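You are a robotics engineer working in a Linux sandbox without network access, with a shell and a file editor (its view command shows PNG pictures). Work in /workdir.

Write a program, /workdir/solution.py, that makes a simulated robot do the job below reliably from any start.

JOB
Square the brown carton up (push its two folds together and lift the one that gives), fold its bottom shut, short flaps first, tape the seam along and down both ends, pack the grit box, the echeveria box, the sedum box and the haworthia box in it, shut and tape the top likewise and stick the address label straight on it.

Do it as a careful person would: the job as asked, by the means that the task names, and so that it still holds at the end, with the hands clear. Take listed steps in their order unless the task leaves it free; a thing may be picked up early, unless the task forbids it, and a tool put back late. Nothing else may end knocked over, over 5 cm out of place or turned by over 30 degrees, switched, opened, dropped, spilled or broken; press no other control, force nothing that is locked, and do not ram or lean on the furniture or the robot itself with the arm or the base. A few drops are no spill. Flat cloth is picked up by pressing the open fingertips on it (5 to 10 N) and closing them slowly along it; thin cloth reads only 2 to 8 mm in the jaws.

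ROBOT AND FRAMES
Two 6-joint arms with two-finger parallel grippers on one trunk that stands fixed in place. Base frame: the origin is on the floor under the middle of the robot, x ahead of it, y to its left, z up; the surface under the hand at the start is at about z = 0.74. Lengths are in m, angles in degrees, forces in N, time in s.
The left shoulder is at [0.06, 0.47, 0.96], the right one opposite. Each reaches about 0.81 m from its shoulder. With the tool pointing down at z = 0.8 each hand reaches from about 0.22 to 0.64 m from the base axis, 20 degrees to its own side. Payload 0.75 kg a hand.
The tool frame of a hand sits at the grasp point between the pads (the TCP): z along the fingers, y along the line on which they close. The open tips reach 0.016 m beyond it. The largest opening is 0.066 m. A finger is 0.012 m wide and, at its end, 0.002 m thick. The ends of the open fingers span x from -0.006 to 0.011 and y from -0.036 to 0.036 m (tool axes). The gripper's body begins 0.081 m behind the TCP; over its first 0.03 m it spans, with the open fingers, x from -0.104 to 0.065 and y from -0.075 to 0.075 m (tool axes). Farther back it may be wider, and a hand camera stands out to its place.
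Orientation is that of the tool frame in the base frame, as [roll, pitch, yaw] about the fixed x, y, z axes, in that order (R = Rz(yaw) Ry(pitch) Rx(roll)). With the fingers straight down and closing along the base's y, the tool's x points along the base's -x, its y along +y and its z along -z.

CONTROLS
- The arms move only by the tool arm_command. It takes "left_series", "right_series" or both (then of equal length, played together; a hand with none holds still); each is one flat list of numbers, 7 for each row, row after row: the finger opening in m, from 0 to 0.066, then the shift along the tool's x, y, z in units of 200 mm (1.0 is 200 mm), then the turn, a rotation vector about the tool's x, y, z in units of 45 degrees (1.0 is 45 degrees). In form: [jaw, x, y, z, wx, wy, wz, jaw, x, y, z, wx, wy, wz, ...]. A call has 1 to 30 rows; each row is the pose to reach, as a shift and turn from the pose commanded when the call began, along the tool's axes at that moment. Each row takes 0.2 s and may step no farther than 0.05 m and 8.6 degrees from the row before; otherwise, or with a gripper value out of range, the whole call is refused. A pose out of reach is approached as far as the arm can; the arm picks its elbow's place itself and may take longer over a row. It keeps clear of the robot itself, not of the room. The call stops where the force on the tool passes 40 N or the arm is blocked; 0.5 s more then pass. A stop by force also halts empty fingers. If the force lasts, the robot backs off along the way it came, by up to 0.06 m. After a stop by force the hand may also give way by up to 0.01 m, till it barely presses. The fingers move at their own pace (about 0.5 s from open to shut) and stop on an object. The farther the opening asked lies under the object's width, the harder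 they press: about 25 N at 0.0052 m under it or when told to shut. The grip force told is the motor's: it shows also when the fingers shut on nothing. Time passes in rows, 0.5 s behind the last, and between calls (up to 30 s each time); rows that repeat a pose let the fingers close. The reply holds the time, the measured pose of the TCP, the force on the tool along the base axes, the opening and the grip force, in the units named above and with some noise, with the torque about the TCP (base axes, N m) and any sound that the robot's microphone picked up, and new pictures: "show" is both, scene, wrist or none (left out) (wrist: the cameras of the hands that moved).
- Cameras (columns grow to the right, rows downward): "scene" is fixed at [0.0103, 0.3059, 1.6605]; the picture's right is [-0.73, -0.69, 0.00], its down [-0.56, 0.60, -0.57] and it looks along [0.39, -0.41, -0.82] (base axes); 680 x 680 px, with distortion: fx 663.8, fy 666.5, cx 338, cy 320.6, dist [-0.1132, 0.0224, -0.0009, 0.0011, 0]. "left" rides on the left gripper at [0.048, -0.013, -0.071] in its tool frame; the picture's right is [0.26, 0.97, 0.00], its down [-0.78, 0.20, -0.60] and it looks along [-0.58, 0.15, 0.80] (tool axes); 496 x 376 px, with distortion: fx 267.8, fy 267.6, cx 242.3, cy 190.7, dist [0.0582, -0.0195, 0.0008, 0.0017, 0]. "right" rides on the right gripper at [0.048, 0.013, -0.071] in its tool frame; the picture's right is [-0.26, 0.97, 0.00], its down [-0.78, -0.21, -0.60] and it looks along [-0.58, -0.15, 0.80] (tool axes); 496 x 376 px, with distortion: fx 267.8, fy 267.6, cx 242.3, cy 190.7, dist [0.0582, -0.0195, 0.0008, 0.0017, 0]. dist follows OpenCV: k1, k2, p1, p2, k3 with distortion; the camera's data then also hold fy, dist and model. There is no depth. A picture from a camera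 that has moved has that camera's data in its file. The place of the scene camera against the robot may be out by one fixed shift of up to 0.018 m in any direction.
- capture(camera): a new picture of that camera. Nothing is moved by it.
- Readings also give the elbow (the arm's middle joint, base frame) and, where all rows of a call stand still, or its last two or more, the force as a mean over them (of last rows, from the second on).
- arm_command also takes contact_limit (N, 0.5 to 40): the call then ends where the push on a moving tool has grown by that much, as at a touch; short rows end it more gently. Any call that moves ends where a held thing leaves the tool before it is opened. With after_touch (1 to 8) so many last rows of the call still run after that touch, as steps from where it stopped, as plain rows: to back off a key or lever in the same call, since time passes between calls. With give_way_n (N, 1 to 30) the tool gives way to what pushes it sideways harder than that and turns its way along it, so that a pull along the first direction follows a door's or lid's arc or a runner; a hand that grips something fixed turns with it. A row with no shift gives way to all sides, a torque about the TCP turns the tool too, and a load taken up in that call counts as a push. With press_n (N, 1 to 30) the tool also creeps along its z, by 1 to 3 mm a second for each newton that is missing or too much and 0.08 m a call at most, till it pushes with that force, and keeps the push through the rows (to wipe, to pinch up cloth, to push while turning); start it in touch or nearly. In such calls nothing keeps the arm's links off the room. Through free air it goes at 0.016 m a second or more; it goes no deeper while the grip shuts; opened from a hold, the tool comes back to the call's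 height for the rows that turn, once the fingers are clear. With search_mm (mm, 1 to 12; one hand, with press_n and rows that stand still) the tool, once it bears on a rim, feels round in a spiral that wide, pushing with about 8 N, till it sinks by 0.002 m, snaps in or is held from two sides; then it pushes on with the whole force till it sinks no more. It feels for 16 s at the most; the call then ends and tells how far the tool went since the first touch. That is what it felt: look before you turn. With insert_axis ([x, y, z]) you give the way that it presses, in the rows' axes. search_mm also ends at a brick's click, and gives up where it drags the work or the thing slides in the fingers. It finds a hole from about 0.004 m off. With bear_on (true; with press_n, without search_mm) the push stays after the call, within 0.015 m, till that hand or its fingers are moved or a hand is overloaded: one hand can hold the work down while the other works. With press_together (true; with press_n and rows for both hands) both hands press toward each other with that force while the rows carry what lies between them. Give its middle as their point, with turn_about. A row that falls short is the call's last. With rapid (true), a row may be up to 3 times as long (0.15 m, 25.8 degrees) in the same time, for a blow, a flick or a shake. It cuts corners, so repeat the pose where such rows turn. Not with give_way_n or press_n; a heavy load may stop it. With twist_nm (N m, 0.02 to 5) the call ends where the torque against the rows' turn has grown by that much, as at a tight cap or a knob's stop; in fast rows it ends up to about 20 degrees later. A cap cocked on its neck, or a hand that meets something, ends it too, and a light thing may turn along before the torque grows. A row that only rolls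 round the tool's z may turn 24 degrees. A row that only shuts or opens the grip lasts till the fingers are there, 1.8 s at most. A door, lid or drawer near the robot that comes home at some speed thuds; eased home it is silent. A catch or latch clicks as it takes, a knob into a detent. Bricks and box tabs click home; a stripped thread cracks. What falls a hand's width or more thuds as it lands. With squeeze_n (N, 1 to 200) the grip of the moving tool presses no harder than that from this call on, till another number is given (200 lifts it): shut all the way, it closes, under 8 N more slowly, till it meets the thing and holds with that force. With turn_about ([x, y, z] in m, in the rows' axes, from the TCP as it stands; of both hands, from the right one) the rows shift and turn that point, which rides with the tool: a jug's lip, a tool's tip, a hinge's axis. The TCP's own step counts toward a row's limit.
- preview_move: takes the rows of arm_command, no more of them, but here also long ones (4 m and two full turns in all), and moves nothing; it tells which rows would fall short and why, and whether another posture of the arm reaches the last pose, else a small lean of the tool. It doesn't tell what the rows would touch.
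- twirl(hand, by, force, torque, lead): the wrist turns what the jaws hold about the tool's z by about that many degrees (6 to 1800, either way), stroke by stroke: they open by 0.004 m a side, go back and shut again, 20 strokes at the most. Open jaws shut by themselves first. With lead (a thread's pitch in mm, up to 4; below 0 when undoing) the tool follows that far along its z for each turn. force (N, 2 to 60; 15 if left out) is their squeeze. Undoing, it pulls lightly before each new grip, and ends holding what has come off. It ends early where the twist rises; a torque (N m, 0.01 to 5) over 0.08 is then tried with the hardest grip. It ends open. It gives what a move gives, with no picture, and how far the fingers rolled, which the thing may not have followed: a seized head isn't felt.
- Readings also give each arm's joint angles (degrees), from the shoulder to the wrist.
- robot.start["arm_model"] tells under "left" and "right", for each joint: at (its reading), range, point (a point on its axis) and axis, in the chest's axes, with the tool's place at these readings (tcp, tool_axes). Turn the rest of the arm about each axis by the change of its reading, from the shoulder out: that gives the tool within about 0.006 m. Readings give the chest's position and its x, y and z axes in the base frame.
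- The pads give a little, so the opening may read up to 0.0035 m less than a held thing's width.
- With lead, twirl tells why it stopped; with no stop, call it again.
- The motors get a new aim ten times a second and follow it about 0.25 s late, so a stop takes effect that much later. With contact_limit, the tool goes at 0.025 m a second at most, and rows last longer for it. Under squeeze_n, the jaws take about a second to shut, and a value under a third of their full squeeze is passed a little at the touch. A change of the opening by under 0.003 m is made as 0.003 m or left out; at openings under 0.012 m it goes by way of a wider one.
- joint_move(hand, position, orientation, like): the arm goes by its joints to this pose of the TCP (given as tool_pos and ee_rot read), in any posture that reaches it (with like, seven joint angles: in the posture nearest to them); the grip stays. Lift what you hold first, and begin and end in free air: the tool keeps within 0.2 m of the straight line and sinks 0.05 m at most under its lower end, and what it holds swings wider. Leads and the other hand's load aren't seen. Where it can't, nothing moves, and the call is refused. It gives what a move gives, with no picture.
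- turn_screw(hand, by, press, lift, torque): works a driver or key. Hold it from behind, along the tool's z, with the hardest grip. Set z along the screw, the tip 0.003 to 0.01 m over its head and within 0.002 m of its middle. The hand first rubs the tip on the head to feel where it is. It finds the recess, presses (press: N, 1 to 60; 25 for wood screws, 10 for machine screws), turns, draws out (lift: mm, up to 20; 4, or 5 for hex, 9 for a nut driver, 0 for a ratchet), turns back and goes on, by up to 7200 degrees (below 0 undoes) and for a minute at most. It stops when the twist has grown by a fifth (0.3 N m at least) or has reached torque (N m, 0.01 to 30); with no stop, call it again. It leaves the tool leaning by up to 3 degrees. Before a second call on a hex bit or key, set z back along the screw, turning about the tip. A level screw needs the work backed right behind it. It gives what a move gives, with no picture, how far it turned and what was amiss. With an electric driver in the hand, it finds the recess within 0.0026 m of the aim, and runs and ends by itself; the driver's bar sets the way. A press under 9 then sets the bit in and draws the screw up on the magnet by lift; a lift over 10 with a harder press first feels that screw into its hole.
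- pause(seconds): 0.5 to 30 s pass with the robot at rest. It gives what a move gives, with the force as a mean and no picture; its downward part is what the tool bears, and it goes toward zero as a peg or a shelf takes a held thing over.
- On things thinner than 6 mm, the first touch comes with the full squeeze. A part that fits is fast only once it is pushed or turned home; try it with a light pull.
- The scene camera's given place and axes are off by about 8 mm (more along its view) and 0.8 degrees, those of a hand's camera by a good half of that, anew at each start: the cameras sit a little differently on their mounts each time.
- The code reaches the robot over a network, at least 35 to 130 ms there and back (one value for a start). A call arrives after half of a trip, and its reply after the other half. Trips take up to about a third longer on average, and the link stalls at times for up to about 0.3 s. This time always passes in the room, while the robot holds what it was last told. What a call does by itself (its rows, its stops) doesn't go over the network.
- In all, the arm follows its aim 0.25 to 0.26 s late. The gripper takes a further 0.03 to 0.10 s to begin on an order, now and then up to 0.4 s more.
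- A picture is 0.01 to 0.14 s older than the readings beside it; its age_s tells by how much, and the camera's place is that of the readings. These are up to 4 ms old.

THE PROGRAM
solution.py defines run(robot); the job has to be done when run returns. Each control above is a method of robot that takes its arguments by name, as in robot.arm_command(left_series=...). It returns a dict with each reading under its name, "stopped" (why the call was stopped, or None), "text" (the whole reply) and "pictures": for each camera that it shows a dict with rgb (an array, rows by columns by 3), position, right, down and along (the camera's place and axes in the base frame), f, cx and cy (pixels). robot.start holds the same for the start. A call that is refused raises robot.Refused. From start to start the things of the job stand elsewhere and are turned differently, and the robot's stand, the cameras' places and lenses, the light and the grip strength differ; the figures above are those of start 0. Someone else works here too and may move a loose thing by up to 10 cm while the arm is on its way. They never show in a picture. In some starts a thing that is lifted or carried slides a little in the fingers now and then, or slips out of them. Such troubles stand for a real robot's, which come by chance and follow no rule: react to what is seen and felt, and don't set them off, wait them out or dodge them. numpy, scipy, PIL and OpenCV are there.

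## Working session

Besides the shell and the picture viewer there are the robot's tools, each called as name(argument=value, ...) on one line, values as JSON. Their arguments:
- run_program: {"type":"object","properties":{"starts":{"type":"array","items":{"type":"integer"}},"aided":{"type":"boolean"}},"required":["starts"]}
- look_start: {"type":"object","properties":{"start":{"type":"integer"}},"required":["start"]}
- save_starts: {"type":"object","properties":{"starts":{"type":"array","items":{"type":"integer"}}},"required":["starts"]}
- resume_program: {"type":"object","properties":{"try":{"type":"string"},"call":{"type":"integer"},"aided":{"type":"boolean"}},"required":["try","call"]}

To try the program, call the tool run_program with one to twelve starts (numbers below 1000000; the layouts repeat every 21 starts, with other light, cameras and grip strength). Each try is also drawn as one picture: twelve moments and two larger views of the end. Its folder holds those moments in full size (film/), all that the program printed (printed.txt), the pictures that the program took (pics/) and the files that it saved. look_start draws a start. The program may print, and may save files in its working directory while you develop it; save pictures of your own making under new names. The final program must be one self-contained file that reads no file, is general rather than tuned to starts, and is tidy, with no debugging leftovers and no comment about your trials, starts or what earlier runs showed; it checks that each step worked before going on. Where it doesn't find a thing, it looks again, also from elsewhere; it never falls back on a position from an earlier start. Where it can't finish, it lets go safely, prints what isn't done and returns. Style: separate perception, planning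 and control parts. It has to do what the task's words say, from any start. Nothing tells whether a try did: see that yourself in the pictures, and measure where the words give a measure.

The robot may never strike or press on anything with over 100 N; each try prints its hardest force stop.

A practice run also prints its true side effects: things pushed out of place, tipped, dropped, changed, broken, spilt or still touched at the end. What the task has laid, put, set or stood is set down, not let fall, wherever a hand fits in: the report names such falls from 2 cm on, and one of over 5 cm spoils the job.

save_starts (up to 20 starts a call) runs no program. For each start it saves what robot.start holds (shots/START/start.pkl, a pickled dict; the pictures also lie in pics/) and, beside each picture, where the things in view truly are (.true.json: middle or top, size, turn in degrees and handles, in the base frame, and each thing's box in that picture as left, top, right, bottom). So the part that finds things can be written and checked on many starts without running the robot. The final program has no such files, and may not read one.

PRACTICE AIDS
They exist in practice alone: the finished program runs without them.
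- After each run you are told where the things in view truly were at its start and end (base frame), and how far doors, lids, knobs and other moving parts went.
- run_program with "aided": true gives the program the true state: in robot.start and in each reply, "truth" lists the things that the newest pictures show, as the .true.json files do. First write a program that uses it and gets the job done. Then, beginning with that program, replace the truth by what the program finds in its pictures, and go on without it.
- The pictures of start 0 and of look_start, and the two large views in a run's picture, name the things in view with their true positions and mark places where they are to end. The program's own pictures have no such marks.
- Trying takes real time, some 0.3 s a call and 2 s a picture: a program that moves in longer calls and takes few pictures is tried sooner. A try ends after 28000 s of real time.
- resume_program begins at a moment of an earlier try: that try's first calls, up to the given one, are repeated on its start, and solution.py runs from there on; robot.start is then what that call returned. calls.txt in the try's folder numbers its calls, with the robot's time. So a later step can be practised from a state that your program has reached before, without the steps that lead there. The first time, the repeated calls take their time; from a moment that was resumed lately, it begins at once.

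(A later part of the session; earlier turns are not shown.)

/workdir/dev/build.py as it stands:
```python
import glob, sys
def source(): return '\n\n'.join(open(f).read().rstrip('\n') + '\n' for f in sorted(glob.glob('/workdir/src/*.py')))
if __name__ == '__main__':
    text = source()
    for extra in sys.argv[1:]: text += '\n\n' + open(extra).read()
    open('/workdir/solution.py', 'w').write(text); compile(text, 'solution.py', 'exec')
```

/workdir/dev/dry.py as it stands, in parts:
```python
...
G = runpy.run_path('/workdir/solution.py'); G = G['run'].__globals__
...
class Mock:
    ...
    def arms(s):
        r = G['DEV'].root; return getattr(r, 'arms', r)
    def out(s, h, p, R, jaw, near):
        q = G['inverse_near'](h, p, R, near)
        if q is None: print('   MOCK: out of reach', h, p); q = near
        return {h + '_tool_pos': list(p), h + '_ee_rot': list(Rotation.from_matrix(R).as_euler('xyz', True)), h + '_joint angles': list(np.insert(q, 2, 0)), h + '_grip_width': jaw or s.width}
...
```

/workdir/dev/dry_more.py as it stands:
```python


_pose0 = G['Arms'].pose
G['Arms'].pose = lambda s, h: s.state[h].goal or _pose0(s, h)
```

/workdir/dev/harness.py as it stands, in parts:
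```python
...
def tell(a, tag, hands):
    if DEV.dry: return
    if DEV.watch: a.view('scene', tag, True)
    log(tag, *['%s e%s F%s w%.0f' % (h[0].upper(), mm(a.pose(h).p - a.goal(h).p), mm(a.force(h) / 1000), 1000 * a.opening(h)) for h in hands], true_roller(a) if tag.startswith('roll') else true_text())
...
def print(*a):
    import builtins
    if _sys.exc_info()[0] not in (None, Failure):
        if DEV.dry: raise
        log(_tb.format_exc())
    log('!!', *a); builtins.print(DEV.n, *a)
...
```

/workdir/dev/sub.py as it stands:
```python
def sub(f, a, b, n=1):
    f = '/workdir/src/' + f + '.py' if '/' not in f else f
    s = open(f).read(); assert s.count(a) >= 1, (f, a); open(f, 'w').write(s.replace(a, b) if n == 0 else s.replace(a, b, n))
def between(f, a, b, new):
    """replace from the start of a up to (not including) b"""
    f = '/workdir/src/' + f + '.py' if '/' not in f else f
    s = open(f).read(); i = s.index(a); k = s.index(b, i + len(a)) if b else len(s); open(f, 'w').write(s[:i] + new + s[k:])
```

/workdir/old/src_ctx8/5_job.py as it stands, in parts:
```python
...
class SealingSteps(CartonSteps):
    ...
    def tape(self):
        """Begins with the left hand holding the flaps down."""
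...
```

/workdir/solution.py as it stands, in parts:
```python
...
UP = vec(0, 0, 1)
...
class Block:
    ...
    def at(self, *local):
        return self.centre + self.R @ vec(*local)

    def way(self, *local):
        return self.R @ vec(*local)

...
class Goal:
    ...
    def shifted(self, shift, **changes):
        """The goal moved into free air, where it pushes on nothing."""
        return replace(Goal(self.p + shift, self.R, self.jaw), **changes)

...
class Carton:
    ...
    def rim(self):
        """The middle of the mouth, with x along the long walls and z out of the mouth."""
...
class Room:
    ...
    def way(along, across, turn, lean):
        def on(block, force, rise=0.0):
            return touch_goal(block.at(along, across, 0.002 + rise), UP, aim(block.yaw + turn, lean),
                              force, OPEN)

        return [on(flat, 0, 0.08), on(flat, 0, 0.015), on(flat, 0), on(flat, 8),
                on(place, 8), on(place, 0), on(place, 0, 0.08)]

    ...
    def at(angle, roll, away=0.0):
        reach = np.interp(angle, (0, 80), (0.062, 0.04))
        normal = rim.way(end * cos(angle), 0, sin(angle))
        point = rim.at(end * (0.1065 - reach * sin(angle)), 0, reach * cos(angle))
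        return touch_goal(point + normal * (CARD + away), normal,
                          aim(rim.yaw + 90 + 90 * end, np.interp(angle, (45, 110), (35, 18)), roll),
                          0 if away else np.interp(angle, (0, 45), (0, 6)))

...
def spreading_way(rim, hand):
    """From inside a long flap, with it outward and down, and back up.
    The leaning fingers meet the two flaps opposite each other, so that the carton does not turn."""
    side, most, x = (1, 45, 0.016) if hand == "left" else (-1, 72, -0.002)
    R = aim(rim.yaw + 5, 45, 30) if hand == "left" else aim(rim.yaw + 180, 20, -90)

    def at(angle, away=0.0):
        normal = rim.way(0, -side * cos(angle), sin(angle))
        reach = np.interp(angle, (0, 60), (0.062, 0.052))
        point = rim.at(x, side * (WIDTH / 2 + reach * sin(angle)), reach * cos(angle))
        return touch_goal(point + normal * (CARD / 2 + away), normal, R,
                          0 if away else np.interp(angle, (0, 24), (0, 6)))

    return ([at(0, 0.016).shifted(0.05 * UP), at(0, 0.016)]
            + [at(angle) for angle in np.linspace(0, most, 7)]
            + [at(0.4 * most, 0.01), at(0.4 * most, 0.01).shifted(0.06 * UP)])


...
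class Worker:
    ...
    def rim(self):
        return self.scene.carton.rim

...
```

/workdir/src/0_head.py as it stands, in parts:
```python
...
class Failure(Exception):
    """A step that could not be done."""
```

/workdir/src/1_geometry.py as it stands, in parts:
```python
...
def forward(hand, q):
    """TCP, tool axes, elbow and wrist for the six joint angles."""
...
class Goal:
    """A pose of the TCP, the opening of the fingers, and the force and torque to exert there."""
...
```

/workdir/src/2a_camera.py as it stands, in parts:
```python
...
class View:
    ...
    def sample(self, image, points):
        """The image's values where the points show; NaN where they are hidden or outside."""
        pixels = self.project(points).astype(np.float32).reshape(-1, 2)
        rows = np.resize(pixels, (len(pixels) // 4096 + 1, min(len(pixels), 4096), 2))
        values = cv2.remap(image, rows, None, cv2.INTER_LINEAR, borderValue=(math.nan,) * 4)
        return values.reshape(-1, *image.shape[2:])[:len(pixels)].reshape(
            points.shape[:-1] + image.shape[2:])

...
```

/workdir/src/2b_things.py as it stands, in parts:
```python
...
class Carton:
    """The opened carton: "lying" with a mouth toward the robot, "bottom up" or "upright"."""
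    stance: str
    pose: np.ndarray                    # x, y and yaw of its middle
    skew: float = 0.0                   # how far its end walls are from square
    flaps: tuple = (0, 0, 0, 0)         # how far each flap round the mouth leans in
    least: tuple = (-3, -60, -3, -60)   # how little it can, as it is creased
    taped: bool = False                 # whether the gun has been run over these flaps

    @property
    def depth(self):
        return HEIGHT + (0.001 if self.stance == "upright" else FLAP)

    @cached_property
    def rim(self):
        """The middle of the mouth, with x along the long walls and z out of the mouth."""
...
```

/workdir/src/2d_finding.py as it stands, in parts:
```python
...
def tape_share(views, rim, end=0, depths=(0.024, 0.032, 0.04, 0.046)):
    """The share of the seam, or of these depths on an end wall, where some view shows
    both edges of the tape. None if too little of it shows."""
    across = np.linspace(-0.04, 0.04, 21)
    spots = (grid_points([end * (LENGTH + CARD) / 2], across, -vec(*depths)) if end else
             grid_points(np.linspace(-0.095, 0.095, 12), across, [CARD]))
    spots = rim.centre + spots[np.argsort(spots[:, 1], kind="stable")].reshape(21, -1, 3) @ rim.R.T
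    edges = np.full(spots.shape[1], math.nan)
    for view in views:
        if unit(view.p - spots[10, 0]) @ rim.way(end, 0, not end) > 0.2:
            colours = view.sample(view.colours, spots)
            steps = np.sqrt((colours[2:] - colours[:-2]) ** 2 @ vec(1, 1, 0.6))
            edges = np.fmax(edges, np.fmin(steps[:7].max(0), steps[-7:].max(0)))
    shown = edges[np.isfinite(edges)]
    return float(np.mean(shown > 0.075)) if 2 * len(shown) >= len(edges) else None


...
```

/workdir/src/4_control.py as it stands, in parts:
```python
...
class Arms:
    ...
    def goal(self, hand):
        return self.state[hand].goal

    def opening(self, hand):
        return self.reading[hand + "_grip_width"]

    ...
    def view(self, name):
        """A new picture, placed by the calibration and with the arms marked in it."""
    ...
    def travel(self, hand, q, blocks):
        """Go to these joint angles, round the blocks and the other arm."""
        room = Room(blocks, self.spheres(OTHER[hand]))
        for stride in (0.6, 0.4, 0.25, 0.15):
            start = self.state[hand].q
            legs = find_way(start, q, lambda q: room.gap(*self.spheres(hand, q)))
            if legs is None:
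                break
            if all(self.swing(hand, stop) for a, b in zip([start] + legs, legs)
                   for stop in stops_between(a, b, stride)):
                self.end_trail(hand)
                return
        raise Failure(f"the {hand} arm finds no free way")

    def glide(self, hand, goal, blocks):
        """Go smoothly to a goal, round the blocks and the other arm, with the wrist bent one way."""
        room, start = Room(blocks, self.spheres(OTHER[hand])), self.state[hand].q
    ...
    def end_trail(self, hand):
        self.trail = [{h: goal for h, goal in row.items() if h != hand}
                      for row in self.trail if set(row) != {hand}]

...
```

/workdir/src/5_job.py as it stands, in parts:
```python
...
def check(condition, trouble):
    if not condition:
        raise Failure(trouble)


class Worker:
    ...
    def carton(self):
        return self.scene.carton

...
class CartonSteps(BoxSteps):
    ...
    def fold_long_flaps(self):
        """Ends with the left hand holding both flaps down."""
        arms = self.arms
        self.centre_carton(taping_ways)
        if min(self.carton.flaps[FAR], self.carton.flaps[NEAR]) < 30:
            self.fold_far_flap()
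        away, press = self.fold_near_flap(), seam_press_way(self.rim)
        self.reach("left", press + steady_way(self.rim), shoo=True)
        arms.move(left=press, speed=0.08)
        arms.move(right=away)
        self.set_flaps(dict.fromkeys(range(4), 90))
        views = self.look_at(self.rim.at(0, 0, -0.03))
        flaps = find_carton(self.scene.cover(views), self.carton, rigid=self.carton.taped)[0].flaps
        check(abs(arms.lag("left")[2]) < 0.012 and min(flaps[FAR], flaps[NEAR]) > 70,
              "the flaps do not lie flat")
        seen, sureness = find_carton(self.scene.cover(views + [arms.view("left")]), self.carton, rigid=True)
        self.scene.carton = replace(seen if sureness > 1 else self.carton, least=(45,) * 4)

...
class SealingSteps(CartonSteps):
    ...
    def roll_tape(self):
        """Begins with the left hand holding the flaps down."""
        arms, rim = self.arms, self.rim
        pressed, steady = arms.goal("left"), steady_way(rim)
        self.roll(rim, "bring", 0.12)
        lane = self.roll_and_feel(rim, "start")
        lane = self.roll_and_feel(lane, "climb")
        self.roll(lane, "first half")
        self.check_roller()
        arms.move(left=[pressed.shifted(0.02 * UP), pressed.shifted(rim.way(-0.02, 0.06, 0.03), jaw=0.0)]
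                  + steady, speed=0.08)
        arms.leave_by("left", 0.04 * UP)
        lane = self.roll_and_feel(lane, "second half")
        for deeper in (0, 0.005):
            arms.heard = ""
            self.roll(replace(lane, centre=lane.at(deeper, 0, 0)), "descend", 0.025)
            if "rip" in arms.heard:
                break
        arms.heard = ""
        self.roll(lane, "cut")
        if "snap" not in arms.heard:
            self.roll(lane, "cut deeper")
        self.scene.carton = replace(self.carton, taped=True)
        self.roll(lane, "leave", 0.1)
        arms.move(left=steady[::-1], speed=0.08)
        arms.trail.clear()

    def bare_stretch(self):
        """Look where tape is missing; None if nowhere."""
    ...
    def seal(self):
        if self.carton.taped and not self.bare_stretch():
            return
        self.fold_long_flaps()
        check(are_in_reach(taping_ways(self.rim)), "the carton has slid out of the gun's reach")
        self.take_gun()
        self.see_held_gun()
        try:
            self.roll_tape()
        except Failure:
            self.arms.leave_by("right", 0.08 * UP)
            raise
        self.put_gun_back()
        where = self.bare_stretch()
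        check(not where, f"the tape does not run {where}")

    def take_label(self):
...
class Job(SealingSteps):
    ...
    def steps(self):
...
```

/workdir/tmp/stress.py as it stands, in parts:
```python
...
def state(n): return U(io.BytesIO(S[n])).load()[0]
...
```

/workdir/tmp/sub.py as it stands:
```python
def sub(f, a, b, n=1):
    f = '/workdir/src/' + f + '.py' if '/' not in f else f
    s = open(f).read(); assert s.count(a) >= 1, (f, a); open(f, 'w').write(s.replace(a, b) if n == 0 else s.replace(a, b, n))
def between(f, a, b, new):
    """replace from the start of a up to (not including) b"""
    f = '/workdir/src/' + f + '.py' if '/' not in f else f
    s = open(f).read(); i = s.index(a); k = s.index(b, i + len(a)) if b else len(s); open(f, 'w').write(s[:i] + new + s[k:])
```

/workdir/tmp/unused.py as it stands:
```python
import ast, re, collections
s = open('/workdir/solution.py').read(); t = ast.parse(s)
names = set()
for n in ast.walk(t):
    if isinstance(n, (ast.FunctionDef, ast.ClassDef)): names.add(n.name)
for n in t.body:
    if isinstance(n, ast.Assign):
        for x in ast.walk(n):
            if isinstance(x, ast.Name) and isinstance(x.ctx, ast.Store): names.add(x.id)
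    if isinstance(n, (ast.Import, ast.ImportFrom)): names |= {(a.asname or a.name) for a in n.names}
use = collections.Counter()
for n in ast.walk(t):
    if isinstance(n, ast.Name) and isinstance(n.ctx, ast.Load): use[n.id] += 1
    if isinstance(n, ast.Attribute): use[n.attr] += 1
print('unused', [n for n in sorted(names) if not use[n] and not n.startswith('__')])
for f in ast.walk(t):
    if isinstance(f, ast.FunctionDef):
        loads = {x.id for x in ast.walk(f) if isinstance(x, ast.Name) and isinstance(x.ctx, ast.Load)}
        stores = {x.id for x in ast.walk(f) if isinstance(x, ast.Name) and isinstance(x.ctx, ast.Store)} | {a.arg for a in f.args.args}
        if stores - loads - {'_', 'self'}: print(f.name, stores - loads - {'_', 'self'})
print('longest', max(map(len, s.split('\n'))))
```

```bash
cd /workdir && ./py - <<'E'
from sub import *
sub('2d_finding','''    both edges of the tape. None if too little of it shows."""''','''    both edges of the tape. None if too little of it shows, or it is too bright to tell."""''')
sub('2d_finding','''            edges = np.fmax(edges, np.fmin(steps[:7].max(0), steps[-7:].max(0)))
    shown = edges[np.isfinite(edges)]
    return float(np.mean(shown > 0.075)) if 2 * len(shown) >= len(edges) else None''','''            edge = np.fmin(steps[:7].max(0), steps[-7:].max(0))
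            burnt = view.sample(np.float32(view.rgb[..., 1]), spots[[0, -1]]).max(0) > 245
            edges = np.fmax(edges, np.where(burnt & (edge < plain), math.nan, edge))
    shown = edges[np.isfinite(edges)]
    return float(np.mean(shown >= plain)) if 2 * len(shown) >= len(edges) else None''')
sub('2d_finding','''    edges = np.full(spots.shape[1], math.nan)
''','''    edges, plain = np.full(spots.shape[1], math.nan), 0.075
''')
sub('2b_things','''    taped: bool = False                 # whether the gun has been run over these flaps''','''    taped: int = 0                      # how often the gun has been run over these flaps''')
sub('5_job','''rigid=self.carton.taped)''','''rigid=self.carton.taped > 0)''')
sub('5_job','''replace(self.carton, taped=True)''','''replace(self.carton, taped=self.carton.taped + 1)''')
sub('5_job','''        where = self.bare_stretch()
        check(not where, f"the tape does not run {where}")
''','''        if where := self.bare_stretch():
            check(self.carton.taped > 2, f"the tape does not run {where}")
            print(f"Not done: the tape does not seem to run {where}.")
''')
sub('4_control','''                self.end_trail(hand)
                return
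        raise Failure(f"the {hand} arm finds no free way")
''','''                self.end_trail(hand)
                return
        if self.state[hand].q[4] * q[4] < 0:
            raise Failure(f"the {hand} arm finds no free way")
        self.glide(hand, Goal(*forward(hand, q)[:2], self.goal(hand).jaw), blocks)
''')
sub('4_control','''        """Go to these joint angles, round the blocks and the other arm."""''','''        """Go to these joint angles, round the blocks and the other arm:
        in ever shorter swings, and where the robot refuses these, in a glide."""''')
E
grep -n "def steps" -B3 -A3 src/5_job.py | head -5; sed -n 56,127p src/2d_finding.py
```

```text
711-class Job(SealingSteps):
712-    """The steps in their order, each tried again where it fails."""
713-
714:    def steps(self):
715-        return [("find the things", self.survey),
    views = facing(views, vec(*poses[0][:2], TABLE + height))
    pose, contrast = fit_top(views, vec(*LABEL[:2], height), poses, np.maximum(shares, 0) + 0.1)
    return Block(vec(*pose[:2], TABLE + height), rz(pose[2]), LABEL), contrast / 0.38


class CardCover:
    """How well a set of blocks covers the card, bare, taped or bleached, that some views show.
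    Pixels count most where only the bare table could be behind the card."""

    def __init__(self, views, table, others):
        self.views, self.bare, self.weights, self.evidence = views, [], [], []
        top = table.corners()[table.corners()[:, 2] > table.centre[2]]
        for view in views:
            bare = silhouette(view, [top]) > silhouette(view, [block.corners() for block in others])
            card = np.maximum(likeness(view, "card"), 0.55 * np.maximum(
                likeness(view, "orange"), likeness(view, "bleached")))
            self.bare.append(bare & view.free)
            self.weights.append(np.float32(np.where(bare, 1, 0.35) * view.free))
            self.evidence.append(self.weights[-1] * np.nan_to_num(
                1.3 * card - 0.7 * likeness(view, "table") - np.where(bare, 0.3, 0.45)).astype(np.float32))

    def masks(self, blocks):
        solids = [block.corners() for block in blocks]
        return [silhouette(view, solids) for view in self.views]

    def score(self, blocks):
        return sum(map(total, self.evidence, self.masks(blocks)))

    def sureness(self, blocks):
        return self.score(blocks) / (0.45 * sum(map(total, self.weights, self.masks(blocks))) + 1000)

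    def upright_share(self, carton, side):
        """How much plain card shows before the table where a folded flap would be if it stood up."""
        upright, folded = (self.masks(c.plates()) for c in (carton.with_flaps({side: 5}), carton))
        shown = np.concatenate([likeness(view, "card")[(a > b) & bare]
                                for view, a, b, bare in zip(self.views, upright, folded, self.bare)])
        return shown.sum() / (len(shown) + 100)


def find_flat(views, poses, cover_of):
    inside = grid_points(np.linspace(-0.17, 0.17, 5), np.linspace(-0.11, 0.11, 4), [FLAT[2]])
    starts = leading(poses, colour_share(views, "card", poses, inside), 20)[0]
    cover = cover_of(facing(views, vec(*starts[0][:2], TABLE)))
    x, y, yaw = best_of(lambda pose: cover.score([standing_at(pose, FLAT)]), starts, (0.008, 0.008, 3))
    flat = standing_at((x, y, wrap(yaw + 80, 180) - 80), FLAT)
    return flat, cover.sureness([flat])


def find_carton(cover, carton, rigid=False):
    """The opened carton, within a hand's width of where it is thought to be.
    Its flaps are taken to stand as they are thought to, unless the views speak against it."""
    def shaped(values):
        return replace(carton, pose=values[:3], skew=values[3],
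                       flaps=tuple(np.clip(values[4:], carton.least, 90)))

    def score(values):
        return cover.score(shaped(values).plates()) - 6 * np.abs(values[4:] - carton.flaps).sum()

    views, shape = cover.views, np.r_[carton.skew, carton.flaps]
    centred = replace(carton, pose=np.zeros(3)).plates()
    inside = np.vstack([plate.lattice(0.12) for plate in centred]) * vec(0.9, 0.9, 1) - TABLE * UP
    poses = poses_round(carton.pose, 0.12, 0.015, carton.pose[2] + np.arange(-30, 31, 10))
    poses = [carton.pose, *leading(poses, colour_share(views, "card", poses, inside), 20)[0]]
    values = np.r_[best_of(lambda pose: score(np.r_[pose, shape]), poses, (0.006, 0.006, 3)), shape]
    if not rigid:
        for k in range(4, 8):
            values = max((np.r_[values[:k], angle, values[k + 1:]]
                          for angle in (values[k], *range(-60, 91, 15))), key=score)
        values = climb(score, values, (0.006, 0.006, 3, 4, 8, 8, 8, 8))
    return shaped(values), cover.sureness(shaped(values).plates())
```

```bash
cd /workdir && cat go; cat dev/mock.py | head -120
```

```text
#!/bin/sh
cd /workdir && python3 dev/build.py dev/harness.py tmp/e.py && python3 dev/dry.py $1 2>&1 | tail -${2:-8}cat: dev/mock.py: No such file or directory
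```

```bash
cd /workdir && cat dev/dry.py
```

```text
"""run solution.py against an ideal mock robot (catches errors and reach failures)"""
import sys; sys.path.insert(0, '/workdir/dev')
import runpy, os, sys, pickle, numpy as np, io, contextlib
from scipy.spatial.transform import Rotation
os.makedirs('/tmp/dry', exist_ok=True); os.chdir('/tmp/dry')
G = runpy.run_path('/workdir/solution.py'); G = G['run'].__globals__
START = pickle.load(open('/workdir/shots/13/start.pkl', 'rb'))
class Mock:
    class Refused(Exception): pass
    start = START; width = 0.021
    def arms(s):
        r = G['DEV'].root; return getattr(r, 'arms', r)
    def out(s, h, p, R, jaw, near):
        q = G['inverse_near'](h, p, R, near)
        if q is None: print('   MOCK: out of reach', h, p); q = near
        return {h + '_tool_pos': list(p), h + '_ee_rot': list(Rotation.from_matrix(R).as_euler('xyz', True)), h + '_joint angles': list(np.insert(q, 2, 0)), h + '_grip_width': jaw or s.width}
    def arm_command(s, **k):
        r = {'stopped': None}; a = s.arms()
        if 'squeeze_n' in k: s.width = 0.0465 if k['squeeze_n'] < 100 else 0.021
        for h in ('left', 'right'):
            if h + '_series' in k:
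                rows = np.reshape(k[h + '_series'], (-1, 7)); st = a.state[h].sent; q = a.read_joints(h); assert len(rows) <= 30
                for row in rows:
                    p, R = st.p + st.R @ row[1:4] * 0.2, st.R @ G['turned'](row[4:] * 45); o = s.out(h, p, R, row[0], q); q = np.delete(o[h + '_joint angles'], 2)
                r.update(o)
        s.check(r)
        return r
    def check(s, r):
        a = s.arms(); q = {h: np.delete(r.get(h + '_joint angles', a.reading[h + '_joint angles']), 2) + a.calibration.offsets(h) for h in ('left', 'right')}
        L, R = (G['body_spheres'](h, q[h], a.state[h].sent.jaw) for h in q); g = (G['cdist'](L[0], R[0]) - L[1][:, None] - R[1]).min()
        if g < 0.03: print('   MOCK: arms %.0f mm apart after call' % (g * 1000), G['DEV'].n + 1)
    def joint_move(s, hand, position, orientation, like):
        return dict(s.out(hand, np.array(position), Rotation.from_euler('xyz', orientation, True).as_matrix(), s.arms().opening(hand), np.delete(like, 2)), stopped=None)
    def capture(s, camera): return {'pictures': START['pictures'], 'stopped': None}
    def pause(s, seconds): return {'stopped': None}
G['DEV'].dry = True; G['Calibration'].solve = G['Calibration'].balance = lambda *a: True
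Block, vec = G['Block'], G['vec']
TH = {k: Block(*b) for k, b in pickle.load(open('/workdir/tmp/gauged.pkl', 'rb'))[int(sys.argv[1]) if sys.argv[1:] else 13].items()}
G['find_table'] = lambda v: Block(vec(0.6, -0.2, 0.24), np.eye(3), vec(0.7, 1.3, 1))
def find(s, name, views, reach=None): s.things.setdefault(name, TH[name]); return True
G['Scene'].find = find; G['Scene'].refit = lambda s, name, views: (s.things[name], 2); G['Scene'].update = lambda *a: []
G['Scene'].uncluttered = lambda s, v: list(v); G['find_carton'] = lambda v, c, *a, **k: (c, 2); G['find_held_gun'] = lambda v, t, h: (h, 2)
G['tape_share'] = G['box_share'] = lambda *a: 1; G['find_label'] = lambda v, p, h: (Block(vec(0, 0, 0), G['rz'](p[len(p) // 2][2]), G['LABEL']), 2); G['CardCover'].__init__ = lambda *a: None; G['CardCover'].score = G['CardCover'].upright_share = lambda *a: 0
exec(open('/workdir/dev/dry_more.py').read())
G['run'](Mock()); print('dry run ok, calls up to', G['DEV'].n)
```

```bash
cd /workdir && cat dev/dry_more.py; python3 - <<'E'
s=open('/workdir/dev/dry.py').read()
s=s.replace("if g < 0.03: print('   MOCK: arms %.0f mm apart after call' % (g * 1000), G['DEV'].n + 1)","if g < float(os.environ.get('GAP', 0.03)): print('   MOCK: arms %.0f mm apart after call' % (g * 1000), G['DEV'].n + 1, kind, G['DEV'].stage, [f.name for f in __import__('traceback').extract_stack() if f.name not in ('g', 'call', '_dev_call', 'play', 'check')][5:9])")
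s=s.replace("def check(s, r):","def check(s, r, kind='rows'):")
s=s.replace("        return dict(s.out(hand, np.array(position), Rotation.from_euler('xyz', orientation, True).as_matrix(), s.arms().opening(hand), np.delete(like, 2)), stopped=None)","        r = dict(s.out(hand, np.array(position), Rotation.from_euler('xyz', orientation, True).as_matrix(), s.arms().opening(hand), np.delete(like, 2)), stopped=None); s.check(r, 'SWING'); return r")
open('/workdir/dev/dry.py','w').write(s)
E
GAP=0.06 ./go 19 50
```

```text
_pose0 = G['Arms'].pose
G['Arms'].pose = lambda s, h: s.state[h].goal or _pose0(s, h)
   MOCK: arms 45 mm apart after call 317 rows shut and tape the bottom ['seal', 'fold_long_flaps', 'fold_far_flap', 'move']
   MOCK: arms 45 mm apart after call 318 rows shut and tape the bottom ['seal', 'fold_long_flaps', 'fold_far_flap', 'grip']
   MOCK: arms 41 mm apart after call 319 rows shut and tape the bottom ['seal', 'fold_long_flaps', 'fold_far_flap', 'move']
   MOCK: arms 47 mm apart after call 334 SWING shut and tape the bottom ['seal', 'fold_long_flaps', 'reach', 'travel']
   MOCK: arms 51 mm apart after call 335 rows shut and tape the bottom ['seal', 'fold_long_flaps', 'move', 'arm_command']
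   MOCK: arms 47 mm apart after call 437 SWING spread the top flaps ['spread_flaps', 'begin', 'arrive', 'reach']
   MOCK: arms 30 mm apart after call 439 SWING spread the top flaps ['spread_flaps', 'begin', 'arrive', 'reach']
   MOCK: arms 32 mm apart after call 444 rows spread the top flaps ['spread_flaps', 'move', 'arm_command']
   MOCK: arms 49 mm apart after call 445 rows spread the top flaps ['spread_flaps', 'lead', 'move', 'arm_command']
   MOCK: arms 56 mm apart after call 446 rows spread the top flaps ['spread_flaps', 'lead', 'move', 'arm_command']
   MOCK: arms 55 mm apart after call 453 rows spread the top flaps ['spread_flaps', 'move', 'arm_command']
   MOCK: arms 55 mm apart after call 454 rows spread the top flaps ['spread_flaps', 'see_carton', 'look_at', 'view_from']
   MOCK: arms 40 mm apart after call 680 rows shut and tape the top ['seal', 'fold_long_flaps', 'fold_far_flap', 'move']
   MOCK: arms 44 mm apart after call 696 SWING shut and tape the top ['seal', 'fold_long_flaps', 'reach', 'travel']
   MOCK: arms 52 mm apart after call 697 rows shut and tape the top ['seal', 'fold_long_flaps', 'move', 'arm_command']
   MOCK: arms 52 mm apart after call 790 rows stick the label on ['stick_label', 'move', 'arm_command']
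   MOCK: arms 53 mm apart after call 792 rows stick the label on ['stick_label', 'move', 'arm_command']
   MOCK: arms 53 mm apart after call 793 rows stick the label on ['stick_label', 'see_carton', 'look_at', 'view_from']
   MOCK: arms 59 mm apart after call 794 SWING stick the label on ['stick_label', 'see_carton', 'look_at', 'view_from']
808 ALL DONE
808 end at call 808 real 26 s
dry run ok, calls up to 808
```

```bash
cd /workdir && ./py - <<'E'
from sub import *
sub('3b_plans','''    return ([at(0, 0.016).shifted(0.05 * UP), at(0, 0.016)]''','''    return ([at(0, 0.016).shifted(rim.way(-0.012 * side, 0, 0.05)), at(0, 0.016)]''')
E
GAP=0.042 ./go 19 12 && python3 dev/build.py && python3 tmp/unused.py; grep -c "DEV" solution.py; cp solution.py old/solution_085.py; rm -rf old/src_085; cp -r src old/src_085
```

```text
   MOCK: arms 41 mm apart after call 319 rows shut and tape the bottom ['seal', 'fold_long_flaps', 'fold_far_flap', 'move']
   MOCK: arms 40 mm apart after call 439 SWING spread the top flaps ['spread_flaps', 'begin', 'arrive', 'reach']
   MOCK: arms 27 mm apart after call 444 rows spread the top flaps ['spread_flaps', 'move', 'arm_command']
   MOCK: arms 40 mm apart after call 680 rows shut and tape the top ['seal', 'fold_long_flaps', 'fold_far_flap', 'move']
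808 ALL DONE
808 end at call 808 real 27 s
dry run ok, calls up to 808
unused ['run']
longest 109
0
```

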